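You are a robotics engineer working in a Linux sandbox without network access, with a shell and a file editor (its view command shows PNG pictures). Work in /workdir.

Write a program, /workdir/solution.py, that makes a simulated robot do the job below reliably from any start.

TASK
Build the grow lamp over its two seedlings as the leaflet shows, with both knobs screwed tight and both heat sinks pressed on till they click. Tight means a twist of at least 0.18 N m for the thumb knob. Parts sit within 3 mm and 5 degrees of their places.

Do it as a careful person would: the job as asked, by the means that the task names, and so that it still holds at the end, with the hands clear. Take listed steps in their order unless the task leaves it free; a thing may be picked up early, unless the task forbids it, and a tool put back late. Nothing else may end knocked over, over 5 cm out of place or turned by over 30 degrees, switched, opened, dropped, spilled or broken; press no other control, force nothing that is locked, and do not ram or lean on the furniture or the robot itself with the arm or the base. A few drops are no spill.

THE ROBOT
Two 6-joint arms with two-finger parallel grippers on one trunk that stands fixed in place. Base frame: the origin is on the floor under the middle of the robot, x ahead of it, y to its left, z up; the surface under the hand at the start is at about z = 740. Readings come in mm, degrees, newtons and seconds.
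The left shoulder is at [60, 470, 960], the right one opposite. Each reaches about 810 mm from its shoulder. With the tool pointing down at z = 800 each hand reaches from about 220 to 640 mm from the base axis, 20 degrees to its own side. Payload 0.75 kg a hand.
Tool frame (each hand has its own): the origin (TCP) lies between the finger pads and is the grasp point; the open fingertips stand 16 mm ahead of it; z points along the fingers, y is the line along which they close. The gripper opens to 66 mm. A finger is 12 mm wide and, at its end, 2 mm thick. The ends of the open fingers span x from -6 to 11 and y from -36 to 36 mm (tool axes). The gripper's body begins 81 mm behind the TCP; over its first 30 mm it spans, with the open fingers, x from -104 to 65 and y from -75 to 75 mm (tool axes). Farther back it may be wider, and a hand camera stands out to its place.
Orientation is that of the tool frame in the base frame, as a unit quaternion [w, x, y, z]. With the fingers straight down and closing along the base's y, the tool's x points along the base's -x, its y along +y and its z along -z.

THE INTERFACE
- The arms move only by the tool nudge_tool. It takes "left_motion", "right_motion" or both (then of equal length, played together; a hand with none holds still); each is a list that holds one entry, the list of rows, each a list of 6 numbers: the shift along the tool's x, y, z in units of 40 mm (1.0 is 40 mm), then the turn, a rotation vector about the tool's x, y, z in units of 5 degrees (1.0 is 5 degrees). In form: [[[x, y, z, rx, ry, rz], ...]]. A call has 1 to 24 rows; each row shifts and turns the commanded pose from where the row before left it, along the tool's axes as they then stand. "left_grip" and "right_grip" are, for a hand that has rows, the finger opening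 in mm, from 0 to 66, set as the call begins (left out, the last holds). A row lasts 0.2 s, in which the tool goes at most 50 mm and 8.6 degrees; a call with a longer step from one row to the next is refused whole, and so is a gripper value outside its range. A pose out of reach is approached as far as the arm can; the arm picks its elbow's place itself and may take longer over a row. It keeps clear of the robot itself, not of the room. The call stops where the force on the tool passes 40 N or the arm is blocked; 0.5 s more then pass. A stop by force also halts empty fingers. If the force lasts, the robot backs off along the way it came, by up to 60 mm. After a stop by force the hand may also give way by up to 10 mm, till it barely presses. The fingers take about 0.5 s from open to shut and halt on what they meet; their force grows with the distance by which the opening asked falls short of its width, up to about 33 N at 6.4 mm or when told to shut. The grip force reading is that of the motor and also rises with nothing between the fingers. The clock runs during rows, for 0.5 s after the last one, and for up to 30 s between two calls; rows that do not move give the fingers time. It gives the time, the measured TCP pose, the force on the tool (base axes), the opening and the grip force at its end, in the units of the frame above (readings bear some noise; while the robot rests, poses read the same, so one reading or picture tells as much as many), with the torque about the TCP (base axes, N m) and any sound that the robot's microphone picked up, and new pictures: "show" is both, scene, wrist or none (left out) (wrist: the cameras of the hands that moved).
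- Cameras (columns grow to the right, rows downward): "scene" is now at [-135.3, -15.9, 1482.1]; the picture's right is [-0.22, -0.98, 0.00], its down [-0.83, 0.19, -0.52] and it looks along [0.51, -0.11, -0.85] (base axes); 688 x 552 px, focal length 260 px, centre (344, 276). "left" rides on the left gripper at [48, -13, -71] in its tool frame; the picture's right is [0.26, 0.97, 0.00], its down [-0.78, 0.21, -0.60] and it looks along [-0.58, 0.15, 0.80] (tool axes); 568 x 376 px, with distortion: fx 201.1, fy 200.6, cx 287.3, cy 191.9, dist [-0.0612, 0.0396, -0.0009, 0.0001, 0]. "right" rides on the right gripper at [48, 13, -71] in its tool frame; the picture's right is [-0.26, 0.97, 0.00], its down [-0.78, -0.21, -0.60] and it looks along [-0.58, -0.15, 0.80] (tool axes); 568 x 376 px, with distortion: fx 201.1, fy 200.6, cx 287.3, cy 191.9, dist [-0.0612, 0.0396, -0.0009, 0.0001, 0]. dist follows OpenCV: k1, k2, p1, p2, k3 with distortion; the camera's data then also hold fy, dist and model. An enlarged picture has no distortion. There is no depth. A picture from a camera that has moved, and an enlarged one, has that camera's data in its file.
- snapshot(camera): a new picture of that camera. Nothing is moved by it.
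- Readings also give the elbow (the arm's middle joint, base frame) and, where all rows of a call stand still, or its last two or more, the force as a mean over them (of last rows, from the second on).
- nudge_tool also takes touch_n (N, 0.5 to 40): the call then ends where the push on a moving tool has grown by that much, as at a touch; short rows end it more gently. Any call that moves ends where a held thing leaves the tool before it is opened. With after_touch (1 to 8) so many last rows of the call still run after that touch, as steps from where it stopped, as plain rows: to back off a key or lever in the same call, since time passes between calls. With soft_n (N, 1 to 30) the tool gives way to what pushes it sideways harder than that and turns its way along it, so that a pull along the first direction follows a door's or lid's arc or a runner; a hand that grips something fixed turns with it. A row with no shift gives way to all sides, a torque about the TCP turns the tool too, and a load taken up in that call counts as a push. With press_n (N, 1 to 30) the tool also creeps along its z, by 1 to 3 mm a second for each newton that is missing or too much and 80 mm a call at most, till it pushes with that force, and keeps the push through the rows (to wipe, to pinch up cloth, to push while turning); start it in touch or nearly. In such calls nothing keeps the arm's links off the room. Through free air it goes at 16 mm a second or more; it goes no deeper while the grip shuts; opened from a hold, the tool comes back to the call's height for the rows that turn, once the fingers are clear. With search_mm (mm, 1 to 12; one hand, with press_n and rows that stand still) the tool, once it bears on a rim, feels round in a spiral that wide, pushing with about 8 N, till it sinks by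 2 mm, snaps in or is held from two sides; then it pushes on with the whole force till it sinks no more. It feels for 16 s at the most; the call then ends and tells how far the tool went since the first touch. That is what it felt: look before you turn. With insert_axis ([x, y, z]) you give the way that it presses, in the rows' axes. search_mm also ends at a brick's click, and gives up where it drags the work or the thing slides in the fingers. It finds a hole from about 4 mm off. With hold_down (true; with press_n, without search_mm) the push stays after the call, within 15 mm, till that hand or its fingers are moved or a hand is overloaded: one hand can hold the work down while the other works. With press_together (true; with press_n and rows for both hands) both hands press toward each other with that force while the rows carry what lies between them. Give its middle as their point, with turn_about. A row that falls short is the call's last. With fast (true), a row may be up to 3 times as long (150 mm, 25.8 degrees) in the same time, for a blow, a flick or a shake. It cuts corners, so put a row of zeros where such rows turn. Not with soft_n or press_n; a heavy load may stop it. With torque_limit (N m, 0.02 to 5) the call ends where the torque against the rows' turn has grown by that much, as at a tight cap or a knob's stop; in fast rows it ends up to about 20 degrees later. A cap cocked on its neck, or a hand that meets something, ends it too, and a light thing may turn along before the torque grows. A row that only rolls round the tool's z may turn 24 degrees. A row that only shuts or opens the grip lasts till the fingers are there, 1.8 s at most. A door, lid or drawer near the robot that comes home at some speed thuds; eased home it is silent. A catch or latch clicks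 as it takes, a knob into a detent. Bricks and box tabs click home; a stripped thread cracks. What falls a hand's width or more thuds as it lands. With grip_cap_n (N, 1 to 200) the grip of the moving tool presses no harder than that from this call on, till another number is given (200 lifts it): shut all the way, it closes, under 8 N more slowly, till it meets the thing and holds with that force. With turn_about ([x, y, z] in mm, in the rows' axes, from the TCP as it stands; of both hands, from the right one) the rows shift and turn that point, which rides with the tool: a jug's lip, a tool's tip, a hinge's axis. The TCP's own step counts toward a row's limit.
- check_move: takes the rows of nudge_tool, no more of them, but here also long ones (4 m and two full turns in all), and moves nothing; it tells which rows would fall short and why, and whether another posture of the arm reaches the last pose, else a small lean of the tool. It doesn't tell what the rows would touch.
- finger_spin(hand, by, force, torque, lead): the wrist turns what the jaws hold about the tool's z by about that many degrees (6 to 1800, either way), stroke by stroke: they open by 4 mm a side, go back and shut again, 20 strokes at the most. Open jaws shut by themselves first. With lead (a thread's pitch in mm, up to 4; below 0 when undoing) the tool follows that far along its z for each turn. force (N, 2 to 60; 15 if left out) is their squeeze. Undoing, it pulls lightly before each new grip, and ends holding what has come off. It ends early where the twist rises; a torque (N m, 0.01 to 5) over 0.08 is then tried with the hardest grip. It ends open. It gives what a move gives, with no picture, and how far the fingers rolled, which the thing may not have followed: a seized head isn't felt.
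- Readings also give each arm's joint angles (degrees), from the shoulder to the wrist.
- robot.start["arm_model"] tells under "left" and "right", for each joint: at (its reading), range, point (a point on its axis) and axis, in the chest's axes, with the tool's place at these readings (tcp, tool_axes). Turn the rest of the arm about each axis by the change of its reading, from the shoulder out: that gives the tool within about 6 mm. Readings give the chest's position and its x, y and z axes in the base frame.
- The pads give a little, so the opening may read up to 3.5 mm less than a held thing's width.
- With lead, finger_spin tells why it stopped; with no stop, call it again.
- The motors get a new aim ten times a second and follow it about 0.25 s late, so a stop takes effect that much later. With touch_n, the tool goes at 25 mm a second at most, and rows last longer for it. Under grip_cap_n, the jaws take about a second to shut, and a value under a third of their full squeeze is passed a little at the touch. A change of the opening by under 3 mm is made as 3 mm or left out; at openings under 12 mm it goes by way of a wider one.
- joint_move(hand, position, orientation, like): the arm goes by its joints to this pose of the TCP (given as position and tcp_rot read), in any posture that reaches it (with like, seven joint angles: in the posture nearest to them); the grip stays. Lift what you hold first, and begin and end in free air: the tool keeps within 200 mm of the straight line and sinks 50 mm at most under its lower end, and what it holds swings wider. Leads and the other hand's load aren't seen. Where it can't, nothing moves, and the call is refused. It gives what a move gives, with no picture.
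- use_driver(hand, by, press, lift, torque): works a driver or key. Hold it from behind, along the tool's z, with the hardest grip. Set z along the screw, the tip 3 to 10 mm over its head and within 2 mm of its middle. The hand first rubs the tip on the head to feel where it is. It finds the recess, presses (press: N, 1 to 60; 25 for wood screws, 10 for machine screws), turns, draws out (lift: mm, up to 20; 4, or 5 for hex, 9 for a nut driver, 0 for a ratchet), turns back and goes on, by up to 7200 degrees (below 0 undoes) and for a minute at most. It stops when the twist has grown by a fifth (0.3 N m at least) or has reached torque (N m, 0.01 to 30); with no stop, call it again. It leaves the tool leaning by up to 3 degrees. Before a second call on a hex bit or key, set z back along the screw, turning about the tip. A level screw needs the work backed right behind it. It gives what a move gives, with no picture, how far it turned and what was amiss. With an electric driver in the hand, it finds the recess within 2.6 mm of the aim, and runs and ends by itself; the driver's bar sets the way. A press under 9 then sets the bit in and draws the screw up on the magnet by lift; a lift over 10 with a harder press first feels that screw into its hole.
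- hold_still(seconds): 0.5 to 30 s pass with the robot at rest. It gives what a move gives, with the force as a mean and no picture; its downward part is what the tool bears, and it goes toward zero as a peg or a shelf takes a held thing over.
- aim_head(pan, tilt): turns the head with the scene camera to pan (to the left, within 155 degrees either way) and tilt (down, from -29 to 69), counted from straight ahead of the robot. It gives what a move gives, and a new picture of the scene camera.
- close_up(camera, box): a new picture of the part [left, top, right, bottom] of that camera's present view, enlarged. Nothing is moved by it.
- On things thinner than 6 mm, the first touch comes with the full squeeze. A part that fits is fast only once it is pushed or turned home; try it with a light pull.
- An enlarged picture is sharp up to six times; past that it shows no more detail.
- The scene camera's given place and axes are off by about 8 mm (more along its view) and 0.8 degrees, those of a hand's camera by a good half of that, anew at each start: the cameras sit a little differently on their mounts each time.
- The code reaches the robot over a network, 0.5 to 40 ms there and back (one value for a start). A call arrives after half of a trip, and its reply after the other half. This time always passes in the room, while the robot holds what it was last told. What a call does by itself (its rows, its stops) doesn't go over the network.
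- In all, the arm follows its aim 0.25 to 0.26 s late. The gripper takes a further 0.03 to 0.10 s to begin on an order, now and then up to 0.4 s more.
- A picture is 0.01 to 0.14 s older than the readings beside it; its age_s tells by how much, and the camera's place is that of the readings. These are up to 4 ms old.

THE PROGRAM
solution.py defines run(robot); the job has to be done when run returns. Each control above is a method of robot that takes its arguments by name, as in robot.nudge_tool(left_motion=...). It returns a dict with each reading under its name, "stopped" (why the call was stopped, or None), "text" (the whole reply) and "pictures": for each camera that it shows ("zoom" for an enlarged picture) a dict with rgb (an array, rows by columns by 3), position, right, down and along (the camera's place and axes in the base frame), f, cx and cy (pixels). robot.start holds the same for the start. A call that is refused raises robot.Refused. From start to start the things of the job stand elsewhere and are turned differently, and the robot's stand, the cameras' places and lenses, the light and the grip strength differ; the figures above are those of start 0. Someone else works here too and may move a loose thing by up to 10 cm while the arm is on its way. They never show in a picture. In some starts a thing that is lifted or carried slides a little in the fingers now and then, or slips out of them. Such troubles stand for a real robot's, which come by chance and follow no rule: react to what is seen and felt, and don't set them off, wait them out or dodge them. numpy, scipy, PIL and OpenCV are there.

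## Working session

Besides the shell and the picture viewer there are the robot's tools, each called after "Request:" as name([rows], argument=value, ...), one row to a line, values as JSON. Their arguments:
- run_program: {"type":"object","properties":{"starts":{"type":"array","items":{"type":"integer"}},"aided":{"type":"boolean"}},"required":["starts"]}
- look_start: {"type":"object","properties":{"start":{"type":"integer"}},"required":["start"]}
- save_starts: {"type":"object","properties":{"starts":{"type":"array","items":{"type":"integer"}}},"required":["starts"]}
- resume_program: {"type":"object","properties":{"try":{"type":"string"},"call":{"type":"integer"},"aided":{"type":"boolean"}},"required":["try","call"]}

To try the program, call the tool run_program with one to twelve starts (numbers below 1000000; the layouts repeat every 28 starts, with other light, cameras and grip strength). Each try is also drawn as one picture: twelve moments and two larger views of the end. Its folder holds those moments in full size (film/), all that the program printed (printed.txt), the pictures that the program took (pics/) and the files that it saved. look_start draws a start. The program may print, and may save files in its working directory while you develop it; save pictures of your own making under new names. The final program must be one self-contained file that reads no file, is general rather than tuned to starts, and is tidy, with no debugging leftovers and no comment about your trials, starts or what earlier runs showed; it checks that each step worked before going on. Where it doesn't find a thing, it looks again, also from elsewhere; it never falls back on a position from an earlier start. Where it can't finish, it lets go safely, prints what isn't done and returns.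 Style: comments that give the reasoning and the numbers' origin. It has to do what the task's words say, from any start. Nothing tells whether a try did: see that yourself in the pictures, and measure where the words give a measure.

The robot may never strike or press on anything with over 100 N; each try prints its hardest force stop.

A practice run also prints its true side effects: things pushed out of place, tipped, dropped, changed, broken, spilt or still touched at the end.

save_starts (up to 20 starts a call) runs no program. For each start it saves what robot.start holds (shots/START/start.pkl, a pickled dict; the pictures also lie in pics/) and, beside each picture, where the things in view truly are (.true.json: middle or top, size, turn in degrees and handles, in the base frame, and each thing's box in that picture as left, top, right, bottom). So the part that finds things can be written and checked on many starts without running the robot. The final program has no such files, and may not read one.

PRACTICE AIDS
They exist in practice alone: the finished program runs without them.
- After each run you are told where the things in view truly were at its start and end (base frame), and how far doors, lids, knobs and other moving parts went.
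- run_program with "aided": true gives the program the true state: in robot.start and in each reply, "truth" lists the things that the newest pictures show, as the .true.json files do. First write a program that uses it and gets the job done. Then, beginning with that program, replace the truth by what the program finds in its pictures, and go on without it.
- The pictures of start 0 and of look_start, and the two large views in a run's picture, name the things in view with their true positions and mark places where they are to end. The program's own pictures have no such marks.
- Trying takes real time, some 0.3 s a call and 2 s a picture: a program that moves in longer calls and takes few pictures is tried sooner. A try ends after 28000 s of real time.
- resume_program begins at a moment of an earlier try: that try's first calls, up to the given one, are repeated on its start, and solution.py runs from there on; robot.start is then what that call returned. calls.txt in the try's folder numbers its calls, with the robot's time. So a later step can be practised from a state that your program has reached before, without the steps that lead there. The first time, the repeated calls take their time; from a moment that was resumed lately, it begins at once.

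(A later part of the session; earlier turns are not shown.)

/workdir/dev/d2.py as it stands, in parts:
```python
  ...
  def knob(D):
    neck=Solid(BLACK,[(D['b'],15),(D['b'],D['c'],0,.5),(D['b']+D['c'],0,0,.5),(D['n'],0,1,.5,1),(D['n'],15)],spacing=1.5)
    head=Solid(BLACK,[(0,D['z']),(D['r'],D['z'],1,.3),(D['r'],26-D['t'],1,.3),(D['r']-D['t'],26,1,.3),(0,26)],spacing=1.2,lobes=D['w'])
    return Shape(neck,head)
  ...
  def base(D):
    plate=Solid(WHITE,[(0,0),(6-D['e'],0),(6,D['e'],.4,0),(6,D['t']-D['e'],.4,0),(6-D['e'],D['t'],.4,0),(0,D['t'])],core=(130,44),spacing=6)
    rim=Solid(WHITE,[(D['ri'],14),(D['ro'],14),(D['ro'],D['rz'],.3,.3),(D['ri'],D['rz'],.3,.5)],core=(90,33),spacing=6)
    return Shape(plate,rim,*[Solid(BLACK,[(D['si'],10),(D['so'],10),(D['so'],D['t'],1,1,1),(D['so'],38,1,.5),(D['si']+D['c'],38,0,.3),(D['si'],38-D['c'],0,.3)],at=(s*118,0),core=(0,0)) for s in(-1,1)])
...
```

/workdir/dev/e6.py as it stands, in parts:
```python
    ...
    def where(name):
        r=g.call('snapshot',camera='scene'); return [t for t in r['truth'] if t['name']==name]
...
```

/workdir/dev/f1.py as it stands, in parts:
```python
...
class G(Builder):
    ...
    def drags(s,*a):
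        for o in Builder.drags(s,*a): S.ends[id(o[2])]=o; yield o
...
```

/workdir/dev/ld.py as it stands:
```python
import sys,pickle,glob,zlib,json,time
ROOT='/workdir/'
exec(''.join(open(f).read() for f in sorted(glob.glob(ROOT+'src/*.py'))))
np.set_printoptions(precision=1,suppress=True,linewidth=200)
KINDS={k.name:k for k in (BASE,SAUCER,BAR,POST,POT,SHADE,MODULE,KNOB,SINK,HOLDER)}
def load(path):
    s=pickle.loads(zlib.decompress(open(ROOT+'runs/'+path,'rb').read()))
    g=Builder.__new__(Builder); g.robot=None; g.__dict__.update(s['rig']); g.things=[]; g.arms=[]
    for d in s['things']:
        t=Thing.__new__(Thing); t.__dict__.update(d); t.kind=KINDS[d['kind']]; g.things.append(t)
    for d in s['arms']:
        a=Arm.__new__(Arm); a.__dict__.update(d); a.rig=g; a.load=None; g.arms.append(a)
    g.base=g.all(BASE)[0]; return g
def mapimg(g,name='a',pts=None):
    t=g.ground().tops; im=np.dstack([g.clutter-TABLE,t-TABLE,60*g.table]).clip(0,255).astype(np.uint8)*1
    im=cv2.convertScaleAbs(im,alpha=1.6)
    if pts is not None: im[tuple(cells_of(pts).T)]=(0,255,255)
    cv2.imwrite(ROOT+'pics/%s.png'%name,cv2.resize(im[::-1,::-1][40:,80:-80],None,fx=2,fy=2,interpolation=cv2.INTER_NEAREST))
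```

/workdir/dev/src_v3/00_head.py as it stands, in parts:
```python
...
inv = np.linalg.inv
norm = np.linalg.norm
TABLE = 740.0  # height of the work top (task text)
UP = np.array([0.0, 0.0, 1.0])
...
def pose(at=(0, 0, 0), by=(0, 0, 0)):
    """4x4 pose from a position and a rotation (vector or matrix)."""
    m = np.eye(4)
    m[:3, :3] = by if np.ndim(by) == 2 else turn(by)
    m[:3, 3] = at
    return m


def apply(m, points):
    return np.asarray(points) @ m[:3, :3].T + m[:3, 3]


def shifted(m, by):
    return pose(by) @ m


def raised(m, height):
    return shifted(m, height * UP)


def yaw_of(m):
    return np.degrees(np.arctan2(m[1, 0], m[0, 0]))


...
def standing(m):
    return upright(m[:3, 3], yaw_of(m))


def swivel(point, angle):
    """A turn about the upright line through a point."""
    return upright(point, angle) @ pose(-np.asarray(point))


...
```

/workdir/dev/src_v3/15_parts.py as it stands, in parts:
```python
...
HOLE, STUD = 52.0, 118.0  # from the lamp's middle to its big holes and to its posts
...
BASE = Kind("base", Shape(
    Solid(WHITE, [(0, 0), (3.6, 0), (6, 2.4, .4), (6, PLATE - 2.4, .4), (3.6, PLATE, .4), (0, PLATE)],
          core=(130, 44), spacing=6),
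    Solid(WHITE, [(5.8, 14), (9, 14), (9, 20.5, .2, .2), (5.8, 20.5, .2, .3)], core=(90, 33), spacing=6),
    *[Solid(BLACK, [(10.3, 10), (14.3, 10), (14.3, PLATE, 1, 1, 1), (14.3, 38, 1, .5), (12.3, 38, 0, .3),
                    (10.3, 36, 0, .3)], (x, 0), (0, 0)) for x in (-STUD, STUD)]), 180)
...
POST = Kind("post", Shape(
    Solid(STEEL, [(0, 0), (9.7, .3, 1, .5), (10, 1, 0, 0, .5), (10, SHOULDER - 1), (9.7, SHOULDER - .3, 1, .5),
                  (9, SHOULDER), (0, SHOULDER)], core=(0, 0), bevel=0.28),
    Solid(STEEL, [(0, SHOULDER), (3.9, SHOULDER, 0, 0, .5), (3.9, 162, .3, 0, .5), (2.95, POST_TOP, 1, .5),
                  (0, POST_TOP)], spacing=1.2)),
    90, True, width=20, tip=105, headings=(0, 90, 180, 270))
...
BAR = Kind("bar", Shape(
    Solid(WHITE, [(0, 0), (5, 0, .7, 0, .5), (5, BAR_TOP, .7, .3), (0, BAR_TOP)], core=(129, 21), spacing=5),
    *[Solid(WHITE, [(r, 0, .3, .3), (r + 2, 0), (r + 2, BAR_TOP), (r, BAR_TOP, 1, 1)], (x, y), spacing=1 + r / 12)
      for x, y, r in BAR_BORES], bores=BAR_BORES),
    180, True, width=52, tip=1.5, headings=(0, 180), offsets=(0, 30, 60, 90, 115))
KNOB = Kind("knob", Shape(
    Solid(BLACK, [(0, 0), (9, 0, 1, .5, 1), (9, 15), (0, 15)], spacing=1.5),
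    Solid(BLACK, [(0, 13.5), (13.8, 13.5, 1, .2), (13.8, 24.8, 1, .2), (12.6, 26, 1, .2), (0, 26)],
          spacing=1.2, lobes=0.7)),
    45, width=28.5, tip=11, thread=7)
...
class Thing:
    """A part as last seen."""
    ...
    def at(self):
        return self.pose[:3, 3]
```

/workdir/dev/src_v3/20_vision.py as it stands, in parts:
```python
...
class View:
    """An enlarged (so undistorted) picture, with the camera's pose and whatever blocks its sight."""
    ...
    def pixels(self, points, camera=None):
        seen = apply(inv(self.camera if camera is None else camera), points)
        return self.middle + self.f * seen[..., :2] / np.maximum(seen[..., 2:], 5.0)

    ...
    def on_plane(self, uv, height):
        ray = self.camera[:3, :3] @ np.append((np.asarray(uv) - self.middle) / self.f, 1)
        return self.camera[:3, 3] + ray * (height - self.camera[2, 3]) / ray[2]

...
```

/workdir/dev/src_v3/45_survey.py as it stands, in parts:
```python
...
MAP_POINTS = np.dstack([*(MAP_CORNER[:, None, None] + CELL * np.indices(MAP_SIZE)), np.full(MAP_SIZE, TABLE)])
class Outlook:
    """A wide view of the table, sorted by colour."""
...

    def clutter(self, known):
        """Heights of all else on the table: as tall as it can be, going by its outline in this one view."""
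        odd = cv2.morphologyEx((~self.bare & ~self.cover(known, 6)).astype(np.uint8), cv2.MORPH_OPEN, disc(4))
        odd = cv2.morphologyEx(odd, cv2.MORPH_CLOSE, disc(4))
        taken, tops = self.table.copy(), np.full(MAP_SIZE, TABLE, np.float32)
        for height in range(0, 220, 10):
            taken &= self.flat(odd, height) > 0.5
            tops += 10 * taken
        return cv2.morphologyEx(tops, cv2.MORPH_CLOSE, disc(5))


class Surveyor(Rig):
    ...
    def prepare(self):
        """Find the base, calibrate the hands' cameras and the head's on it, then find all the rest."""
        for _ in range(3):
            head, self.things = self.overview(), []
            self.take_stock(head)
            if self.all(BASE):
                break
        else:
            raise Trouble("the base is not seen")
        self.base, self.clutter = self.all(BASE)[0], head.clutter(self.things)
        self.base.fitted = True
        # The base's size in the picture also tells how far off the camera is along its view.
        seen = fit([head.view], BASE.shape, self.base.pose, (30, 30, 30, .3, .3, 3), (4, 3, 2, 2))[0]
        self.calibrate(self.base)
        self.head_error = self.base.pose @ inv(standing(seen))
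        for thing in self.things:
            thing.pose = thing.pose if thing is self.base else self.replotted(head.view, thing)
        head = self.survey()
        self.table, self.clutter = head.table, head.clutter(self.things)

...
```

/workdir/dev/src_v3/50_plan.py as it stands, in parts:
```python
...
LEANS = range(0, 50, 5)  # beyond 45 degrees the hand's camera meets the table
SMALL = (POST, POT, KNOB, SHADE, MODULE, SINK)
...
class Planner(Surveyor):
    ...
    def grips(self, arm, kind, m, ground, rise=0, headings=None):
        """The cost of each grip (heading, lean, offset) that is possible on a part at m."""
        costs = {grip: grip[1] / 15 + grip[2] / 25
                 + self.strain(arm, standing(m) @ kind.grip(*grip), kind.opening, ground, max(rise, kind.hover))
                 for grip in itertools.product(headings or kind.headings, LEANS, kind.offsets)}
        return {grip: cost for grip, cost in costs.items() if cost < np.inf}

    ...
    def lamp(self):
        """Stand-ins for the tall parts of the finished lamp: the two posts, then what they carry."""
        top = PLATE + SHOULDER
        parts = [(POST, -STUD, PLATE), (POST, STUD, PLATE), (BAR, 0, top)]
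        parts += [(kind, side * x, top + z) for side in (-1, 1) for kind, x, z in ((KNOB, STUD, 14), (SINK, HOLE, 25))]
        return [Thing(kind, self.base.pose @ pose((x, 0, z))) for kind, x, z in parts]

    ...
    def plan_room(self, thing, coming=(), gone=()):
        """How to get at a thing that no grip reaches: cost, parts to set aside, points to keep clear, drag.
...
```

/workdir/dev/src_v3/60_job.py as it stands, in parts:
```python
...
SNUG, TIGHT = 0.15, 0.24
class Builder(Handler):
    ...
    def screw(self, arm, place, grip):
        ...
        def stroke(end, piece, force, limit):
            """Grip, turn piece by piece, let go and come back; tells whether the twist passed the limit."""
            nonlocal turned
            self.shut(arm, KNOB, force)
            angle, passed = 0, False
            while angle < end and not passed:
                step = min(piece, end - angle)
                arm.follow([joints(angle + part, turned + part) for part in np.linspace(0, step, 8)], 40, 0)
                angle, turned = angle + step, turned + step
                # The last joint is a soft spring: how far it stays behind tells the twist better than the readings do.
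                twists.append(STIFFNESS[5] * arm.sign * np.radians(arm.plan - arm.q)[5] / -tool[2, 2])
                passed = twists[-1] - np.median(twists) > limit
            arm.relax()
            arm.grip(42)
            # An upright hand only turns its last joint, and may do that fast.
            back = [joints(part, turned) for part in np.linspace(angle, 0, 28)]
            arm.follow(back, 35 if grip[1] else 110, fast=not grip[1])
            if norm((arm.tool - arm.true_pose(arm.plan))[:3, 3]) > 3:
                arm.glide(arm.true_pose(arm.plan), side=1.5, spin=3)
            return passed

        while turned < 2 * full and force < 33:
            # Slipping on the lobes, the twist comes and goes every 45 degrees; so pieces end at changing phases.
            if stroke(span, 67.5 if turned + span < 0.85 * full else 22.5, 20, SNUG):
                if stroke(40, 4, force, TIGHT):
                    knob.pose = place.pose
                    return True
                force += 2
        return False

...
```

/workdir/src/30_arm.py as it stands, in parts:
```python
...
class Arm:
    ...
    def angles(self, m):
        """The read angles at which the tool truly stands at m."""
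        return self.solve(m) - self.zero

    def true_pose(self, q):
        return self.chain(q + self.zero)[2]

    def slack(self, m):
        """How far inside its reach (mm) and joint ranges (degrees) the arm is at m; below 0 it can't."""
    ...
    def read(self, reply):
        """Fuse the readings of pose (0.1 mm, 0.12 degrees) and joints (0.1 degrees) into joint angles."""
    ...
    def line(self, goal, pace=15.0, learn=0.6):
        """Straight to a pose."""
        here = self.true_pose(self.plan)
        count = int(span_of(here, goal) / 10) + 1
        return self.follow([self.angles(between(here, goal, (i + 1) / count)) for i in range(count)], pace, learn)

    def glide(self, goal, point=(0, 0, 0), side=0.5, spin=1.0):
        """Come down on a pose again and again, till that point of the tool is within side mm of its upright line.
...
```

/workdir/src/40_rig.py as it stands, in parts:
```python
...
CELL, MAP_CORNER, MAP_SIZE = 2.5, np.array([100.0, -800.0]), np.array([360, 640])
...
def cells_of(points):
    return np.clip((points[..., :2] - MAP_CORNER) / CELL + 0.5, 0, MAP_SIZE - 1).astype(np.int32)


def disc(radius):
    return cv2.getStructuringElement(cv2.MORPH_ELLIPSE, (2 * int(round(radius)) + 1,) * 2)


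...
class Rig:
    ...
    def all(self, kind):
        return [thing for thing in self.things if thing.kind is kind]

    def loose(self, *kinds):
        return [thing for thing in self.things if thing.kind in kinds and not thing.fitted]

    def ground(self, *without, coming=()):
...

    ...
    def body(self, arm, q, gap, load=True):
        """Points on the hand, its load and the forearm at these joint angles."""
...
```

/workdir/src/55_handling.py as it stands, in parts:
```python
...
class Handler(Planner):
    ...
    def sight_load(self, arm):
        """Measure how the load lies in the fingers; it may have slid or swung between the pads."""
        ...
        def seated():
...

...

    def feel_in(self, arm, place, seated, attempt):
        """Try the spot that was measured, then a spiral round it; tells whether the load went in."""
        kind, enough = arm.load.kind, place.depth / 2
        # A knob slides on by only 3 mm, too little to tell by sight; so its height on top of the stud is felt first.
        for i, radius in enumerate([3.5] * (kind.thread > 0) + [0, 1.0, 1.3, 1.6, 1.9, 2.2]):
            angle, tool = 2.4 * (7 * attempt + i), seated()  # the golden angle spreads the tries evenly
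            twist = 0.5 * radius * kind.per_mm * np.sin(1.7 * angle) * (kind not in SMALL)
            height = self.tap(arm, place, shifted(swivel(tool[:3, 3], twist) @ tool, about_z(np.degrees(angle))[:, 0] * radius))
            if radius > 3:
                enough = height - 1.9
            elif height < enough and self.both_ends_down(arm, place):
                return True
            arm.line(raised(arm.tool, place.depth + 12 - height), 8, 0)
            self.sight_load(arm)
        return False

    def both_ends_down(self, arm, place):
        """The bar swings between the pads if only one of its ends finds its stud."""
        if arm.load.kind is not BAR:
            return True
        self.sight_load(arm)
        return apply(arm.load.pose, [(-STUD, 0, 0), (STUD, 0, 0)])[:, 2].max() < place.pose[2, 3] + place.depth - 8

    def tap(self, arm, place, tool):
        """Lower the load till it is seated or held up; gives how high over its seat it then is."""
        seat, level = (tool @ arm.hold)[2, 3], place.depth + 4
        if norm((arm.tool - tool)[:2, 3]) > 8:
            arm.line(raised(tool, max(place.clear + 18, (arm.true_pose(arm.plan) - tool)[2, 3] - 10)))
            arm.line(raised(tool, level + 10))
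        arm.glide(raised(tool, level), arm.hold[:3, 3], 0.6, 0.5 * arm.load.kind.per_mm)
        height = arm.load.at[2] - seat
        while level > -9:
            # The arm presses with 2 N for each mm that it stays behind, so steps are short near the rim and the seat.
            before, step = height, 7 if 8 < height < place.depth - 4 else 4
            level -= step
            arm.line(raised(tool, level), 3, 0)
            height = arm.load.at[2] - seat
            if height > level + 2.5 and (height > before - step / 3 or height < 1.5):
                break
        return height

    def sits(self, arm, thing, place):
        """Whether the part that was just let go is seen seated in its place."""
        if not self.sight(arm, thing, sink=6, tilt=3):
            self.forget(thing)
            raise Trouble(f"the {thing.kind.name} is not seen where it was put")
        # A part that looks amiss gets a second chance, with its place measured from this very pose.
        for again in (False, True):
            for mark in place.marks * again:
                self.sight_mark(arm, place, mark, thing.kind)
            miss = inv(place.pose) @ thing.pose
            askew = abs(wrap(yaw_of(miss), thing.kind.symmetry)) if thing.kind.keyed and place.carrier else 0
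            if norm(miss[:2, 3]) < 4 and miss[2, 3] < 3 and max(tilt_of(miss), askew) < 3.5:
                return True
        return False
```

```bash
cd /workdir; cat dev/sm.sh; for s in 0 1 4 5 6 7 8; do echo "== $s"; awk '/mount knob/{f=1} /mount shade/{f=0} f' runs/024_start$s/out.txt | grep -E "tap |screw|TROUBLE|miss" | cut -c1-130 | head -24; done
```

```text
#!/bin/bash
# summary of taps per run
for r in "$@"; do echo "== $r"; awk '/ put /{printf "\n%s %s%s:",$1,$4,$NF} / mount /{printf "\n[%s]",$4} / tap /{printf " %.1f",$NF} /sits.*False/{printf " NOTSIT"} /TROUBLE|heard|!!/{sub(/^ *[0-9]+ +[0-9]+ +/,""); sub(/!! nudge_tool None ..heard: /,""); printf " <%s>",substr($0,1,50)}' /workdir/runs/$r/out.txt | tr -s ' ' | awk '/^\[/{k=$0;next}NF{printf "%s%s; ",k,$0;k=""}' | cut -c1-${W:-1100}; echo; done
== 0
 264   402     miss [2.6 1.7 0.9] tilt 0.3 yaw 13.3 true None
 286   441     tap L place[449  78 909] [451.3  78.3 934.7] -> 7.01
 295   451     tap L place[449  78 909] [447.8  78.3 934.8] -> 7.40
 301   459     tap L place[449  78 909] [447.9  77.3 935. ] -> 15.04
 308   466     tap L place[449  78 909] [448.7  79.4 940.5] -> 7.36
 317   477     tap L place[449  78 909] [446.3  78.  940.7] -> 7.11
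 326   488     tap L place[449  78 909] [449.5  77.2 940.7] -> 7.07
 334   496     tap L place[449  78 909] [447.3  80.4 940.7] -> 7.09
 384   538     TROUBLE the knob does not go in
 397   550       stock#3 gone () new () missing ()
 398   557       TROUBLE the knob slipped out of the fingers
 410   568       stock#4 gone () new () missing (knob)
 412   574       stock#5 gone (light module[369 189 740]) new () missing (light module,knob)
 415   584       stock#6 gone () new (light module[359 245 740]) missing (knob)
 418   591       stock#7 gone () new () missing (knob)
 422   600       stock#8 gone () new () missing (knob)
 426   611       stock#9 gone () new () missing (knob)
 429   620       stock#10 gone () new () missing (knob)
 432   629       stock#11 gone () new (knob[603 319 740]) missing ()
 449   659     miss [1.8 2.7 1.1] tilt 0.4 yaw -14.0 true None
 518   731     TROUBLE the knob does not go in
 531   743       stock#12 gone () new () missing ()
 608   822     TROUBLE the knob does not go in
 620   833       stock#13 gone () new () missing ()
== 1
 239   357     miss [ 0.1  0.9 -0.3] tilt 0.2 yaw -19.9 true None
 258   392     tap L place[448 184 909] [451.2 182.6 935.8] -> 9.14
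 266   401     tap L place[448 184 909] [447.7 182.6 935.8] -> 6.52
 266   401   screw L place[448 184 909] (345,0,0)
 385   661     miss [-0.1 -0.1 -1. ] tilt 0.5 yaw 8.5 true None
 408   698     tap R place[449 -52 909] [452.7 -52.5 933.7] -> 7.18
 413   703     tap R place[449 -52 909] [449.2 -52.6 933.7] -> 8.85
 420   711     tap R place[449 -52 909] [449.5 -53.7 933.9] -> 7.27
 428   720     tap R place[449 -52 909] [450.5 -52.  933.9] -> 7.18
 435   728     tap R place[449 -52 909] [448.2 -53.2 933.9] -> 10.01
 440   733     tap R place[449 -52 909] [451.3 -54.1 933.9] -> 11.53
 446   740     tap R place[449 -52 909] [449.1 -51.  933.9] -> 9.70
 460   755     tap R place[449 -55 909] [447.9 -58.7 934.8] -> 8.64
 469   766     tap R place[449 -55 909] [449.5 -55.6 934.8] -> 6.37
 469   766   screw R place[449 -55 909] (30,10,0)
 608  1067     miss [ 0.3  0.1 -1.3] tilt 0.2 yaw -7.7 true None
== 4
 285   424     miss [0.9 1.7 1. ] tilt 0.4 yaw 16.1 true None
 307   464     tap L place[442 235 910] [445.7 234.5 937.1] -> 8.34
 313   470     tap L place[442 235 910] [442.2 234.6 937.1] -> 5.68
 313   470   screw L place[442 235 910] (345,0,0)
 412   697     miss [ 0.5  0.2 -2.1] tilt 0.4 yaw 1.2 true None
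 437   739     tap R place[458  -1 909] [460.2  -6.5 935. ] -> 9.76
 443   745     tap R place[458  -1 909] [456.6  -6.4 935. ] -> 7.21
 443   745   screw R place[458  -1 909] (75,45,0)
 572  1028     miss [-0.1 -0.6  1.4] tilt 0.3 yaw 10.6 true None
== 5
 238   368     miss [ 0.   1.4 -1.6] tilt 0.5 yaw 3.5 true None
 256   401     tap L place[437  38 909] [438.8  38.9 935.9] -> 9.38
 262   407     tap L place[437  38 909] [435.3  38.9 935.9] -> 6.94
 262   407   screw L place[437  38 909] (270,5,0)
 436   768     miss [ 0.1  0.6 -0.6] tilt 0.3 yaw 13.5 true None
 454   799     tap R place[ 430 -196  910] [ 434.5 -196.4  936.1] -> 8.98
 460   805     tap R place[ 430 -196  910] [ 431.  -196.4  936.1] -> 6.19
 460   805   screw R place[ 430 -196  910] (60,0,0)
 557  1028     miss [-0.1  0.2 -0.9] tilt 0.5 yaw -7.0 true None
== 6
 257   389     miss [ 0.9 -0.1  1.4] tilt 0.4 yaw -13.3 true None
 269   408       stock#5 gone () new (knob[364 198 740]) missing ()
 286   439     miss [-0.6  3.2  1.4] tilt 0.3 yaw -9.1 true None
 307   478     tap L place[458 228 909] [460.5 228.1 934.9] -> 9.84
 313   484     tap L place[458 228 909] [457.  228.3 935.1] -> 6.81
 313   484   screw L place[458 228 909] (345,0,0)
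 449   779     miss [ 0.1 -0.7 -0.5] tilt 0.2 yaw 4.3 true None
 466   804     tap L place[434  -7 909] [435.9  -4.7 939.7] -> 9.49
 474   813     tap L place[434  -7 909] [432.4  -4.7 939.8] -> 6.78
 474   813   screw L place[434  -7 909] (345,30,0)
 647  1186     miss [ 0.5 -0.  -1.1] tilt 0.1 yaw -0.8 true None
== 7
 287   440     miss [1.4 3.6 0.4] tilt 0.2 yaw 11.3 true None
 310   483     tap L place[442  93 911] [444.6  91.9 938. ] -> 8.70
 316   489     tap L place[442  93 911] [441.1  91.9 937.9] -> 5.62
 316   489   screw L place[442  93 911] (60,0,0)
 431   742     miss [ 0.3 -0.2 -1.3] tilt 0.3 yaw -13.9 true None
 450   773     tap R place[ 435 -141  910] [ 437.8 -141.8  935.2] -> 8.92
 459   784     tap R place[ 435 -141  910] [ 434.3 -141.9  935.2] -> 6.13
 459   784   screw R place[ 435 -141  910] (150,0,0)
 557  1010     miss [-0.7 -0.1 -1.2] tilt 0.4 yaw -2.0 true None
== 8
 279   433     miss [ 0.2  1.3 -0.2] tilt 0.3 yaw 5.2 true None
 298   470     tap L place[454 137 909] [457.3 135.1 934. ] -> 9.25
 307   481     tap L place[454 137 909] [453.8 135.1 934. ] -> 6.38
 307   481   screw L place[454 137 909] (345,0,0)
 408   716     miss [ 0.8 -0.6 -0.4] tilt 0.8 yaw 2.7 true None
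 424   745     tap R place[450 -99 910] [ 453.5 -100.2  936.7] -> 14.42
 431   753     tap R place[450 -99 910] [ 450.  -100.2  936.7] -> 6.44
 431   753   screw R place[450 -99 910] (150,5,0)
 544  1032     miss [-0.1 -0.  -0. ] tilt 0.4 yaw 12.0 true None
```

```bash
cd /workdir; awk '/mount knob/{f++} /mount shade/{f=0} f' runs/024_start4/out.txt | grep -E "piece|screw|grip \(0" | cut -c1-110 | awk '{ $1="";$2=""; print }' | sed -n 1,200p | grep -vE "twist -?0\.0[0-4]" | head -90
```

```text
  grip (0, 200, 4) 27.6 33.2
  grip (0, 200, 4) 27.3 33.2
  screw L place[442 235 910] (345,0,0)
  grip (0, 20, 4) 27.6 20.4
  piece 135 of 135 twist 0.05 T 0.00 err [-0.7 -1. 3.1] 27.6
  grip (0, 20, 4) 27.6 19.6
  piece 67 of 337 twist 0.06 T 0.08 err [-1.5 -0.3 -1.9] 27.6
  piece 135 of 405 twist 0.06 T 0.05 err [-0.6 0.1 -1.9] 27.6
  piece 202 of 472 twist 0.07 T 0.07 err [ 0.7 0.4 -0.2] 27.6
  piece 270 of 540 twist 0.08 T 0.02 err [-0.3 -0.5 -0.1] 27.6
  grip (0, 20, 4) 27.6 18.6
  piece 67 of 607 twist 0.05 T 0.03 err [-0.3 -0.6 0.5] 27.6
  piece 135 of 675 twist 0.08 T 0.08 err [-0.9 -0.7 0.8] 27.6
  piece 270 of 810 twist 0.08 T 0.08 err [-0.8 -1.6 0.7] 27.6
  grip (0, 20, 4) 27.6 19.2
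  piece 67 of 877 twist 0.08 T 0.07 err [-0.5 -1.1 0.3] 27.6
  piece 135 of 945 twist 0.07 T 0.10 err [-1.2 -0.3 0.3] 27.6
  piece 202 of 1012 twist 0.10 T 0.09 err [-0.3 -1. 0.3] 27.6
  piece 270 of 1080 twist 0.09 T 0.10 err [-0.4 -1.2 0.5] 27.6
  grip (0, 20, 4) 27.6 18.9
  piece 67 of 1147 twist 0.08 T 0.05 err [-0.6 -0.6 0.6] 27.6
  piece 135 of 1215 twist 0.07 T 0.04 err [-1. -0.6 0.6] 27.6
  piece 202 of 1282 twist 0.05 T 0.04 err [-0.3 -0.9 0.7] 27.6
  piece 270 of 1350 twist 0.05 T 0.08 err [-0.4 -1.3 0.7] 27.6
  grip (0, 20, 4) 27.6 19.2
  piece 67 of 1417 twist 0.08 T 0.09 err [-0.7 -0.3 0.1] 27.6
  piece 135 of 1485 twist 0.07 T 0.02 err [-1. -0.2 -0. ] 27.6
  piece 270 of 1620 twist 0.11 T 0.11 err [ 0. -1.1 0.2] 27.6
  grip (0, 20, 4) 27.6 18.3
  piece 22 of 1642 twist 0.07 T 0.03 err [-0.8 -1.1 -0.1] 27.6
  piece 45 of 1665 twist 0.08 T 0.06 err [-1.1 -0.6 0.1] 27.6
  piece 90 of 1710 twist 0.06 T 0.09 err [-0.7 -0.6 0.2] 27.6
  piece 135 of 1755 twist 0.09 T 0.08 err [-0.6 -0.2 -0. ] 27.6
  piece 157 of 1777 twist 0.06 T 0.08 err [-0.8 0.1 0.3] 27.6
  piece 180 of 1800 twist 0.07 T 0.03 err [-0.9 -0.4 0.7] 27.6
  piece 202 of 1822 twist 0.05 T 0.03 err [ 0.3 -1. 0.1] 27.6
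  piece 247 of 1867 twist 0.08 T 0.05 err [ 0. -1.2 -0. ] 27.6
  piece 270 of 1890 twist 0.11 T 0.07 err [-0.6 -1.3 0. ] 27.6
  grip (0, 20, 4) 27.6 18.7
  piece 22 of 1912 twist 0.05 T 0.06 err [-1. -1. 0.7] 27.6
  piece 67 of 1957 twist 0.06 T 0.09 err [-1. -1.2 0.8] 27.6
  piece 90 of 1980 twist 0.07 T 0.03 err [-1.2 -0.9 0.9] 27.6
  piece 112 of 2002 twist 0.05 T 0.08 err [-1. -0.7 0.8] 27.6
  piece 135 of 2025 twist 0.07 T 0.06 err [-1.2 -0.8 0.9] 27.6
  piece 157 of 2047 twist 0.08 T 0.08 err [-1.3 -0.9 1.2] 27.6
  piece 180 of 2070 twist 0.07 T 0.04 err [-1.2 -0.7 1.6] 27.6
  piece 202 of 2092 twist 0.05 T 0.05 err [-0.4 -1. 0.9] 27.6
  piece 225 of 2115 twist 0.05 T 0.06 err [-0.3 -1.3 0.9] 27.6
  piece 247 of 2137 twist 0.05 T 0.07 err [-0.2 -1.3 0.5] 27.6
  piece 270 of 2160 twist 0.12 T 0.10 err [-0.8 -1.5 0.5] 27.6
  grip (0, 20, 4) 27.6 19.4
  piece 22 of 2182 twist 0.34 T 0.38 err [-0.5 0.2 0. ] 27.6
  grip (0, 23, 4) 27.6 19.4
  piece 4 of 2186 twist 0.25 T 0.31 err [ 0.2 -0.5 0.2] 27.6
  piece 8 of 2190 twist 0.20 T 0.31 err [ 0.3 -0.4 0.1] 27.6
  piece 12 of 2194 twist 0.09 T 0.21 err [-0.5 -0.3 -0.2] 27.3
  piece 16 of 2198 twist 0.15 T 0.23 err [-0.7 0. -0.2] 27.6
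  piece 20 of 2202 twist 0.27 T 0.36 err [-0.6 0.4 -0.2] 27.6
  piece 24 of 2206 twist 0.34 T 0.37 err [-0.9 0.5 -0.1] 27.6
  grip (0, 200, 4) 27.6 33.1
  screw R place[458 -1 909] (75,45,0)
  grip (0, 20, 4) 27.6 20.6
  piece 67 of 67 twist 0.06 T 0.19 err [ 1.2 -0.7 3.4] 27.6
  piece 90 of 90 twist 0.14 T 0.20 err [ 2.4 -1. 3.2] 27.6
  grip (0, 20, 4) 27.6 19.7
  grip (0, 20, 4) 27.6 19.2
  piece 90 of 270 twist 0.05 T 0.20 err [ 1.1 -1.1 -0.1] 27.6
  grip (0, 20, 4) 27.6 19.5
  grip (0, 20, 4) 27.6 19.5
  piece 90 of 450 twist 0.06 T 0.19 err [ 1. -0.7 -0.1] 27.6
  grip (0, 20, 4) 27.6 19.5
  grip (0, 20, 4) 27.6 18.8
  grip (0, 20, 4) 27.6 19.7
  piece 90 of 720 twist 0.08 T 0.19 err [ 0.1 -1.3 -0.3] 27.6
  grip (0, 20, 4) 27.6 19.0
  piece 67 of 787 twist -0.05 T 0.19 err [-0.4 0.2 0.2] 27.6
  grip (0, 20, 4) 27.6 19.4
  grip (0, 20, 4) 27.6 19.6
  piece 90 of 990 twist 0.06 T 0.23 err [ 0.6 -0.3 0. ] 27.6
  grip (0, 20, 4) 27.6 19.4
  grip (0, 20, 4) 27.6 19.2
  piece 67 of 1147 twist 0.05 T 0.19 err [-0. 0.1 -0.1] 27.6
  piece 90 of 1170 twist 0.07 T 0.24 err [ 0.8 -0.7 0.1] 27.6
  grip (0, 20, 4) 27.6 18.4
  piece 67 of 1237 twist 0.05 T 0.18 err [ 0. 0.3 -0.6] 27.6
  grip (0, 20, 4) 27.6 19.1
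  piece 67 of 1327 twist 0.05 T 0.19 err [ 1.2 -0. 1.4] 27.6
  piece 90 of 1350 twist 0.07 T 0.23 err [ 2.2 -0.5 1.4] 27.6
  grip (0, 20, 4) 27.6 18.9
  grip (0, 20, 4) 27.6 19.1
```

```bash
cd /workdir; awk '/screw R/{f++} /mount shade/{f=0} f' runs/024_start4/out.txt | grep -E "piece|screw|grip \(0" | cut -c1-110 | awk '{ $1="";$2=""; print }' | tail -32; echo; awk '/screw L place.434/{f++} /mount shade/{f=0} f' runs/024_start6/out.txt | grep -E "piece|screw|grip \(0" | cut -c1-110 | awk '{ $1="";$2=""; print }' | tail -32; cat runs/024_start4/printed.txt | cut -c1-600 | tail -12; ls runs/024_start4 | head -50 | tr '\n' ' '
```

```text
  grip (0, 20, 4) 27.6 19.6
  piece 67 of 967 twist 0.02 T 0.19 err [-0.6 -0.3 -0.2] 27.6
  piece 90 of 990 twist 0.06 T 0.23 err [ 0.6 -0.3 0. ] 27.6
  grip (0, 20, 4) 27.6 19.4
  piece 67 of 1057 twist 0.01 T 0.23 err [0.2 0. 0.8] 27.6
  piece 90 of 1080 twist -0.02 T 0.17 err [ 0.5 -0.5 0.7] 27.6
  grip (0, 20, 4) 27.6 19.2
  piece 67 of 1147 twist 0.05 T 0.19 err [-0. 0.1 -0.1] 27.6
  piece 90 of 1170 twist 0.07 T 0.24 err [ 0.8 -0.7 0.1] 27.6
  grip (0, 20, 4) 27.6 18.4
  piece 67 of 1237 twist 0.05 T 0.18 err [ 0. 0.3 -0.6] 27.6
  piece 90 of 1260 twist 0.04 T 0.21 err [ 0. -0.2 -0.6] 27.6
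  grip (0, 20, 4) 27.6 19.1
  piece 67 of 1327 twist 0.05 T 0.19 err [ 1.2 -0. 1.4] 27.6
  piece 90 of 1350 twist 0.07 T 0.23 err [ 2.2 -0.5 1.4] 27.6
  grip (0, 20, 4) 27.6 18.9
  piece 67 of 1417 twist 0.00 T 0.19 err [ 0.6 -0.4 -0.6] 27.6
  piece 90 of 1440 twist 0.04 T 0.18 err [ 1. -0.7 -0.5] 27.6
  grip (0, 20, 4) 27.6 19.1
  piece 67 of 1507 twist 0.06 T 0.20 err [ 0.4 -0.7 -0.3] 27.6
  piece 90 of 1530 twist 0.02 T 0.17 err [ 0.7 -1.1 -0.3] 27.6
  grip (0, 20, 4) 27.6 19.1
  piece 67 of 1597 twist 0.03 T 0.16 err [ 0.3 -0.2 -0.3] 27.6
  piece 90 of 1620 twist 0.07 T 0.16 err [ 1. -0.2 -0.1] 27.6
  grip (0, 20, 4) 27.6 19.2
  piece 67 of 1687 twist 0.05 T 0.18 err [ 0.7 -0.8 -0.2] 27.6
  piece 90 of 1710 twist 0.09 T 0.18 err [ 1.5 -0.9 -0.3] 27.6
  grip (0, 20, 4) 27.6 19.0
  piece 22 of 1732 twist 0.18 T 0.07 err [ 1.3 -0.5 -0.8] 27.6
  grip (0, 23, 4) 27.6 20.0
  piece 4 of 1736 twist 0.18 T 0.15 err [ 0.6 -0.2 0.9] 27.6
  piece 8 of 1740 twist 0.24 T 0.17 err [ 0.9 -0.1 0.9] 27.6

  piece 45 of 1755 twist 0.08 T 0.10 err [-1.2 -0.9 0.3] 27.5
  piece 67 of 1777 twist 0.14 T 0.11 err [-2.4 -0.9 0.1] 27.5
  piece 90 of 1800 twist 0.11 T 0.13 err [-1.6 -0.8 0.2] 27.5
  grip (0, 20, 4) 27.5 19.3
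  piece 22 of 1822 twist 0.02 T 0.04 err [-0.4 -0.4 0. ] 27.5
  piece 45 of 1845 twist 0.01 T 0.07 err [-1. -0.6 -0.1] 27.5
  piece 67 of 1867 twist 0.06 T 0.11 err [-1.9 -0.8 -0.2] 27.5
  piece 90 of 1890 twist 0.11 T 0.17 err [-2. -1.2 -0.3] 27.5
  grip (0, 20, 4) 27.5 19.1
  piece 22 of 1912 twist -0.03 T 0.06 err [-0.3 -0.4 0.6] 27.5
  piece 45 of 1935 twist 0.13 T 0.05 err [-0.9 -1. 0.4] 27.5
  piece 67 of 1957 twist 0.10 T 0.13 err [-1.5 -1. 0.4] 27.5
  piece 90 of 1980 twist 0.16 T 0.14 err [-1.8 -1.5 0.6] 27.5
  grip (0, 20, 4) 27.5 18.6
  piece 22 of 2002 twist -0.05 T 0.07 err [-0.7 -0.6 1.3] 27.5
  piece 45 of 2025 twist 0.13 T 0.07 err [-1.3 -0.9 1.3] 27.5
  piece 67 of 2047 twist 0.12 T 0.15 err [-2.1 -1.5 1.1] 27.5
  piece 90 of 2070 twist 0.07 T 0.15 err [-2.2 -1.3 1.1] 27.5
  grip (0, 20, 4) 27.5 18.6
  piece 22 of 2092 twist 0.02 T 0.00 err [-0.8 -0.7 0.6] 27.5
  piece 45 of 2115 twist 0.08 T 0.04 err [-1. -1.4 0.7] 27.5
  piece 67 of 2137 twist 0.07 T 0.15 err [-1.5 -0.9 0.3] 27.5
  piece 90 of 2160 twist 0.22 T 0.22 err [-0.5 -0.6 0.6] 27.5
  grip (0, 20, 4) 27.5 19.6
  piece 22 of 2182 twist 0.28 T 0.47 err [-0.2 -1.2 0.2] 27.7
  grip (0, 23, 4) 27.5 19.4
  piece 4 of 2186 twist 0.12 T 0.37 err [ 0.1 -0.9 -0.2] 27.7
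  piece 8 of 2190 twist 0.15 T 0.27 err [ 0.2 -1.2 -0.3] 27.7
  piece 12 of 2194 twist 0.09 T 0.15 err [-0.4 -1.6 -0.2] 27.5
  piece 16 of 2198 twist 0.16 T 0.38 err [-0.6 -1.5 -0.3] 27.5
  piece 20 of 2202 twist 0.25 T 0.45 err [-0.5 -1.2 -0.3] 27.5
  piece 24 of 2206 twist 0.33 T 0.44 err [-1.1 -1. -0.2] 27.7
doubts [] fitted 15
calls.txt clutter.png cp_0.bin cp_1.bin cp_10.bin cp_11.bin cp_12.bin cp_13.bin cp_14.bin cp_2.bin cp_3.bin cp_4.bin cp_5.bin cp_6.bin cp_7.bin cp_8.bin cp_9.bin film film.png fits.pkl log.pkl out.txt pics printed.txt solution.py stock_1.pkl stock_2.pkl 
```

```bash
cd /workdir; cp -r src dev/src_v4; python3 - <<'EOF'
import re
p='src/55_handling.py'; s=open(p).read()
a=s.index('    def feel_in('); b=s.index('    def sits(')
new='''    def feel_in(self, arm, place, seated, attempt):
        """Try the spot that was measured, then a spiral round it; tells whether the load went in."""
        kind, least, enough = arm.load.kind, -np.inf, place.depth / 2
        if kind.thread:
            # A knob slides on by only 3 mm, too little to tell by sight alone. So its height on top of the stud
            # is felt first: off its bore, along the line of the pads, which keep it from tipping.
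            top = self.tap(arm, place, seated() @ pose((0, 6 * (-1) ** attempt, 0)))
            least, enough = kind.thread / 2, kind.thread + np.clip(top - kind.thread - 1.6, 0, 2.4)
            self.back_off(arm, place, top)
        for i, radius in enumerate((0, 1.0, 1.3, 1.6, 1.9, 2.2)):
            angle, tool = 2.4 * (7 * attempt + i), seated()  # the golden angle spreads the tries evenly
            twist = 0.5 * radius * kind.per_mm * np.sin(1.7 * angle) * (kind not in SMALL)
            aside = radius * np.array([np.cos(angle), np.sin(angle), 0])
            height = self.tap(arm, place, shifted(swivel(tool[:3, 3], twist) @ tool, aside))
            if least < height < enough:
                return True
            self.back_off(arm, place, height)
        return False

    def back_off(self, arm, place, height):
        arm.line(raised(arm.tool, max(place.depth + 12 - height, 12)), 8, 0)
        self.sight_load(arm)

    def tap(self, arm, place, tool):
        """Lower the load till it is seated or held up; gives how high over its seat it then is."""
        load, seat, level = arm.load, (tool @ arm.hold)[2, 3], place.depth + 4
        if norm((arm.tool - tool)[:2, 3]) > 8:
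            arm.line(raised(tool, max(place.clear + 18, (arm.true_pose(arm.plan) - tool)[2, 3] - 10)))
            arm.line(raised(tool, level + 10))
        arm.glide(raised(tool, level), arm.hold[:3, 3], 0.6, 0.5 * load.kind.per_mm)
        height = load.at[2] - seat
        while level > -9:
            # The arm presses with 2 N for each mm that it stays behind, so steps are short near the rim and the seat.
            before, step = height, 7 if 8 < height < place.depth - 4 else 4
            level -= step
            arm.line(raised(tool, level), 3, 0)
            height = load.at[2] - seat
            if height > level + 2.5 and (height > before - step / 3 or height < 1.5):
                break
        # The bar swings between the pads if only one end finds its stud, and a knob's slide in them would mislead.
        if load.kind is KNOB or load.kind is BAR and height < place.depth - 4:
            self.sight_load(arm)
            height = apply(load.pose, np.outer((-1, 1), (STUD * (load.kind is BAR), 0, 0)))[:, 2].max() - seat
        return height

'''
s=s[:a]+new+s[b:]
open(p,'w').write(s)
p='src/60_job.py'; s=open(p).read()
s=s.replace('''                passed = twists[-1] - np.median(twists) > limit
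''','''                passed = turned > full and twists[-1] - np.median(twists) > limit
''')
s=s.replace('''            if stroke(span, 67.5 if turned + span < 0.85 * full else 22.5, 20, SNUG):
                if stroke(40, 4, force, TIGHT):
                    knob.pose = place.pose
                    return True
                force += 2
''','''            if stroke(span, 67.5 if turned + span < full else 22.5, 20, SNUG):
                if not stroke(40, 4, force, TIGHT):
                    force += 2
                elif turned > full + 150:  # that much may be lost till the thread catches, and in the grips
                    knob.pose = place.pose
                    return True
''')
open(p,'w').write(s)
EOF
cd dev; cat > x9.py <<'EOF'
exec(open('ld.py').read())
g=load('024_start9/cp_3.bin')
bar=g.all(BAR)[0]; print(bar.at,yaw_of(bar.pose),g.base.at,yaw_of(g.base.pose))
for t in g.things: print(t.kind.name,t.at,end='; ')
print()
mov=g.loose(*SMALL)
for name,gr in (('nolamp',g.ground(bar,*mov)),('posts',g.ground(bar,*mov,coming=g.lamp()[:2]))):
  for arm in g.arms:
    for grip in itertools.product(BAR.headings,LEANS,BAR.offsets):
        tool=standing(bar.pose)@BAR.grip(*grip)
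        if arm.slack(tool)>0:
            pts=g.body(arm,arm.angles(tool),66,False); x,y=cells_of(pts).T; h=pts[:,2]-gr.near[x,y]; i=h.argmin()
            print(name,arm.name,grip,'%.1f %.1f'%(arm.slack(tool),arm.slack(raised(tool,BAR.hover))),'%.0f'%h[i],pts[i],apply(inv(tool),pts[i]),g.clutter[x[i],y[i]])
EOF
python3 x9.py
```

```text
[634.9 130.  740. ] 91.79587421727362 [502.1 109.7 740.3] 89.63364264291427
base [502.1 109.7 740.3]; bar [634.9 130.  740. ]; pot [501.9  56.9 757.1]; pot [501.9 161.6 757.2]; heat sink [402.3 -83.8 740. ]; heat sink [ 624.6 -161.3  740. ]; light module [464.2 -70.1 740. ]; light module [381.8 415.1 740. ]; shade [621.1 -60.  740. ]; shade [ 541.7 -107.6  740. ]; knob [ 493.5 -187.3  740. ]; knob [328.  -61.4 740. ]; post holder [579.9 326.6 740. ]; post [547.8 337.7 750. ]; post [607.  319.4 750. ]; saucer [501.9 109.9 754.8]; 
nolamp left (180, 20, 115) 1.4 3.9 -140 [709.7 298.4 819.9] [ 24.  80. -74.] 930.0
nolamp left (180, 25, 115) 2.5 5.0 -139 [709.8 293.4 820.5] [ 12.  80. -74.] 960.0
nolamp left (180, 30, 90) 0.7 3.3 -156 [709.8 295.1 804.4] [ 36.  80. -74.] 960.0
nolamp left (180, 30, 115) 2.9 5.6 -138 [710.  288.9 822.4] [ -0.  80. -74.] 960.0
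nolamp left (180, 35, 90) 1.0 3.8 -155 [709.9 289.7 804.9] [ 24.  80. -74.] 960.0
nolamp left (180, 35, 115) 2.9 5.7 -141 [709.8 295.  818.7] [  0.  80. -74.] 960.0
nolamp left (180, 40, 90) 0.8 3.7 -161 [709.8 294.2 798.9] [ 24.  80. -74.] 960.0
nolamp left (180, 40, 115) 2.4 5.3 -138 [709.9 291.6 822. ] [-12.  80. -74.] 960.0
nolamp left (180, 45, 90) 0.2 3.2 -168 [709.7 298.1 792.4] [ 24.  80. -74.] 930.0
nolamp left (180, 45, 115) 1.5 4.6 -142 [709.7 297.6 817.9] [-12.  80. -74.] 930.0
posts left (180, 20, 115) 1.4 3.9 -140 [709.7 298.4 819.9] [ 24.  80. -74.] 930.0
posts left (180, 25, 115) 2.5 5.0 -139 [709.8 293.4 820.5] [ 12.  80. -74.] 960.0
posts left (180, 30, 90) 0.7 3.3 -156 [709.8 295.1 804.4] [ 36.  80. -74.] 960.0
posts left (180, 30, 115) 2.9 5.6 -138 [710.  288.9 822.4] [ -0.  80. -74.] 960.0
posts left (180, 35, 90) 1.0 3.8 -155 [709.9 289.7 804.9] [ 24.  80. -74.] 960.0
posts left (180, 35, 115) 2.9 5.7 -141 [709.8 295.  818.7] [  0.  80. -74.] 960.0
posts left (180, 40, 90) 0.8 3.7 -161 [709.8 294.2 798.9] [ 24.  80. -74.] 960.0
posts left (180, 40, 115) 2.4 5.3 -138 [709.9 291.6 822. ] [-12.  80. -74.] 960.0
posts left (180, 45, 90) 0.2 3.2 -168 [709.7 298.1 792.4] [ 24.  80. -74.] 930.0
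posts left (180, 45, 115) 1.5 4.6 -142 [709.7 297.6 817.9] [-12.  80. -74.] 930.0
```

```bash
cd /workdir; python3 - <<'EOF'
import pickle,cv2,json,numpy as np
d=pickle.load(open('runs/024_start9/stock_2.pkl','rb')); im=cv2.imdecode(d['rgb'],1)[...,::-1]; print(im.shape)
cv2.imwrite('pics/a.png',cv2.resize(im,None,fx=.6,fy=.6,interpolation=cv2.INTER_AREA))
T=json.load(open('shots/9/pics/000_scene.true.json'))['things']
for t in T:
    if not any(k in t['name'] for k in ('lamp','pot','post','module','knob','sink')): print(t)
EOF
```

```text
(1104, 2064, 3)
{'name': 'filter cartridge', 'centre': [375.0, -302.0, 756.0], 'size': [26.0, 26.0, 32.0], 'yaw': 90.0, 'tilt': 0, 'foot_top_z': [740.0, 772.0], 'box': [494, 330, 509, 345]}
```

View /workdir/pics/a.png

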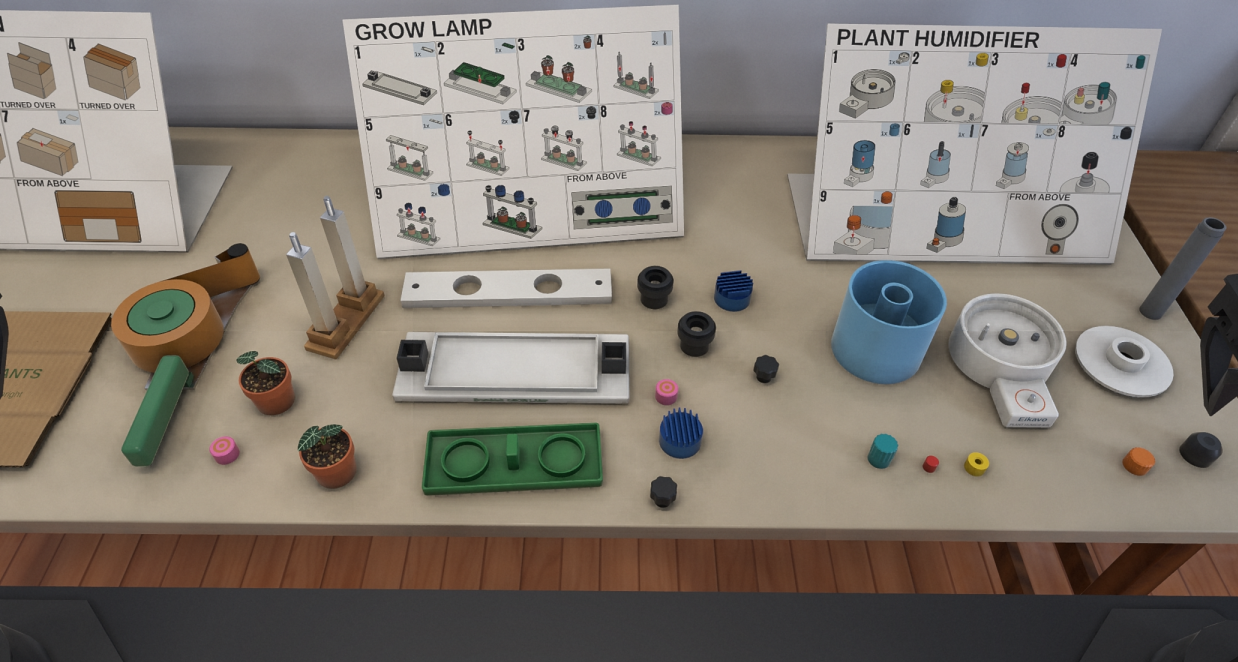

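```bash
cd /workdir/dev; cat > x9.py <<'EOF'
exec(open('ld.py').read())
d=pickle.load(open('../runs/024_start9/stock_2.pkl','rb'))
v=View(dict(rgb=cv2.imdecode(d['rgb'],1),f=d['f'],cx=d['middle'][0]+.5,cy=d['middle'][1]+.5),d['camera'])
for C in ([(378,257),(685,236),(343,19),(679,5)],[(806,259),(1115,263),(828,24),(1161,29)]):
    C=np.array(C)/.6; a,b=v.on_plane(C[0],TABLE),v.on_plane(C[1],TABLE); u=(b-a)/norm(b-a); n=np.cross(UP,u)
    f=lambda x: (v.pixels(np.array([a,b])+x[0]*n+x[1]*UP)-C[2:]).ravel()
    r=least_squares(f,[50,200]); print(a,b,norm(b-a),r.x,np.degrees(np.arctan2(*r.x)),r.fun)
EOF
python3 x9.py
```

```text
[700.3 313.5 740. ] [ 745.1 -106.   740. ] 421.908451802024 [149.8 261.8] 29.775614819276488 [ 0.3  2.   0.2 -2.1]
[ 699.1 -267.9  740. ] [ 693.1 -683.9  740. ] 416.0845640326482 [149.8 257.3] 30.219238290878277 [-4.9  1.5  1.8 -1.5]
```

```bash
cd /workdir; python3 - <<'EOF'
p='src/45_survey.py'; s=open(p).read()
s=s.replace('''    def clutter(self, known):
''','''    def clutter(self, known, base):
''')
s=s.replace('''        return cv2.morphologyEx(tops, cv2.MORPH_CLOSE, disc(5))
''','''        tops = cv2.morphologyEx(tops, cv2.MORPH_CLOSE, disc(5))
        # Behind the work stand only low things and the leaflets, which lean back by 30 degrees.
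        face = TABLE + np.maximum(2 * CELL * np.cumsum(tops > TABLE, axis=0, dtype=np.float32), 55)
        return np.where(MAP_POINTS[..., 0] > base.at[0] + 150, np.minimum(tops, face), tops)
''')
s=s.replace('''        self.base, self.clutter = self.all(BASE)[0], head.clutter(self.things)
        self.base.fitted = True
''','''        self.base = self.all(BASE)[0]
        self.base.fitted, self.clutter = True, head.clutter(self.things, self.base)
''')
s=s.replace("head.table, head.clutter(self.things)","head.table, head.clutter(self.things, self.base)")
open(p,'w').write(s)
EOF
cd dev; cat >> ld.py <<'EOF'
def outlook(path):
    d=pickle.load(open(ROOT+'runs/'+path,'rb'))
    v=View(dict(rgb=cv2.imdecode(d['rgb'],1),f=d['f'],cx=d['middle'][0]+.5,cy=d['middle'][1]+.5),d['camera']); v.blocked=cv2.imdecode(d['blocked'],0)
    return Outlook(v),[Thing(KINDS[k],m) for k,m,*_ in d['things']]
EOF
cat > x9.py <<'EOF'
exec(open('ld.py').read())
g=load('024_start9/cp_3.bin'); o,known=outlook('024_start9/stock_2.pkl'); g.clutter=o.clutter(known,g.base)
bar=g.all(BAR)[0]; mov=g.loose(*SMALL)
gr=g.ground(bar,*g.loose(POST),coming=g.lamp()[:2])
print(g.grips(g.arms[1],BAR,bar.pose,gr)); r=g.plan_room(bar,g.lamp()[:2],g.loose(POST)); print(r[0],[ (t.kind.name,t.at) for t in r[1]] if len(r)>1 else '')
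for c,arm,tools,m,sw in g.drags(bar,g.ground(bar,*mov)): print('%.1f'%c,arm.name,m[:3,3],'%.0f'%yaw_of(m),len(g.grips(arm,BAR,m,g.ground(bar,*mov,coming=g.lamp()[:2]))))
mapimg(g)
EOF
python3 x9.py
```

```text
{}
15.126256987600787 [('post', array([607. , 319.4, 750. ]))]
7.1 left [638.5 138.6 740. ] 93 0
2.1 left [638.5 138.7 740. ] 90 0
2.1 left [636.1 139.8 740. ] 91 0
2.1 left [633.5 139.9 740. ] 92 0
3.9 left [638.5 138.7 740. ] 90 0
3.9 left [636.1 139.8 740. ] 91 0
3.9 left [633.5 139.9 740. ] 92 0
3.9 left [631.1 138.7 740. ] 93 0
3.9 left [629.2 136.5 740. ] 94 0
3.9 left [627.9 133.6 740. ] 94 2
3.9 left [627.5 130.2 740. ] 95 2
4.1 left [638.5 138.7 740. ] 90 0
4.1 left [636.1 139.8 740. ] 91 0
```

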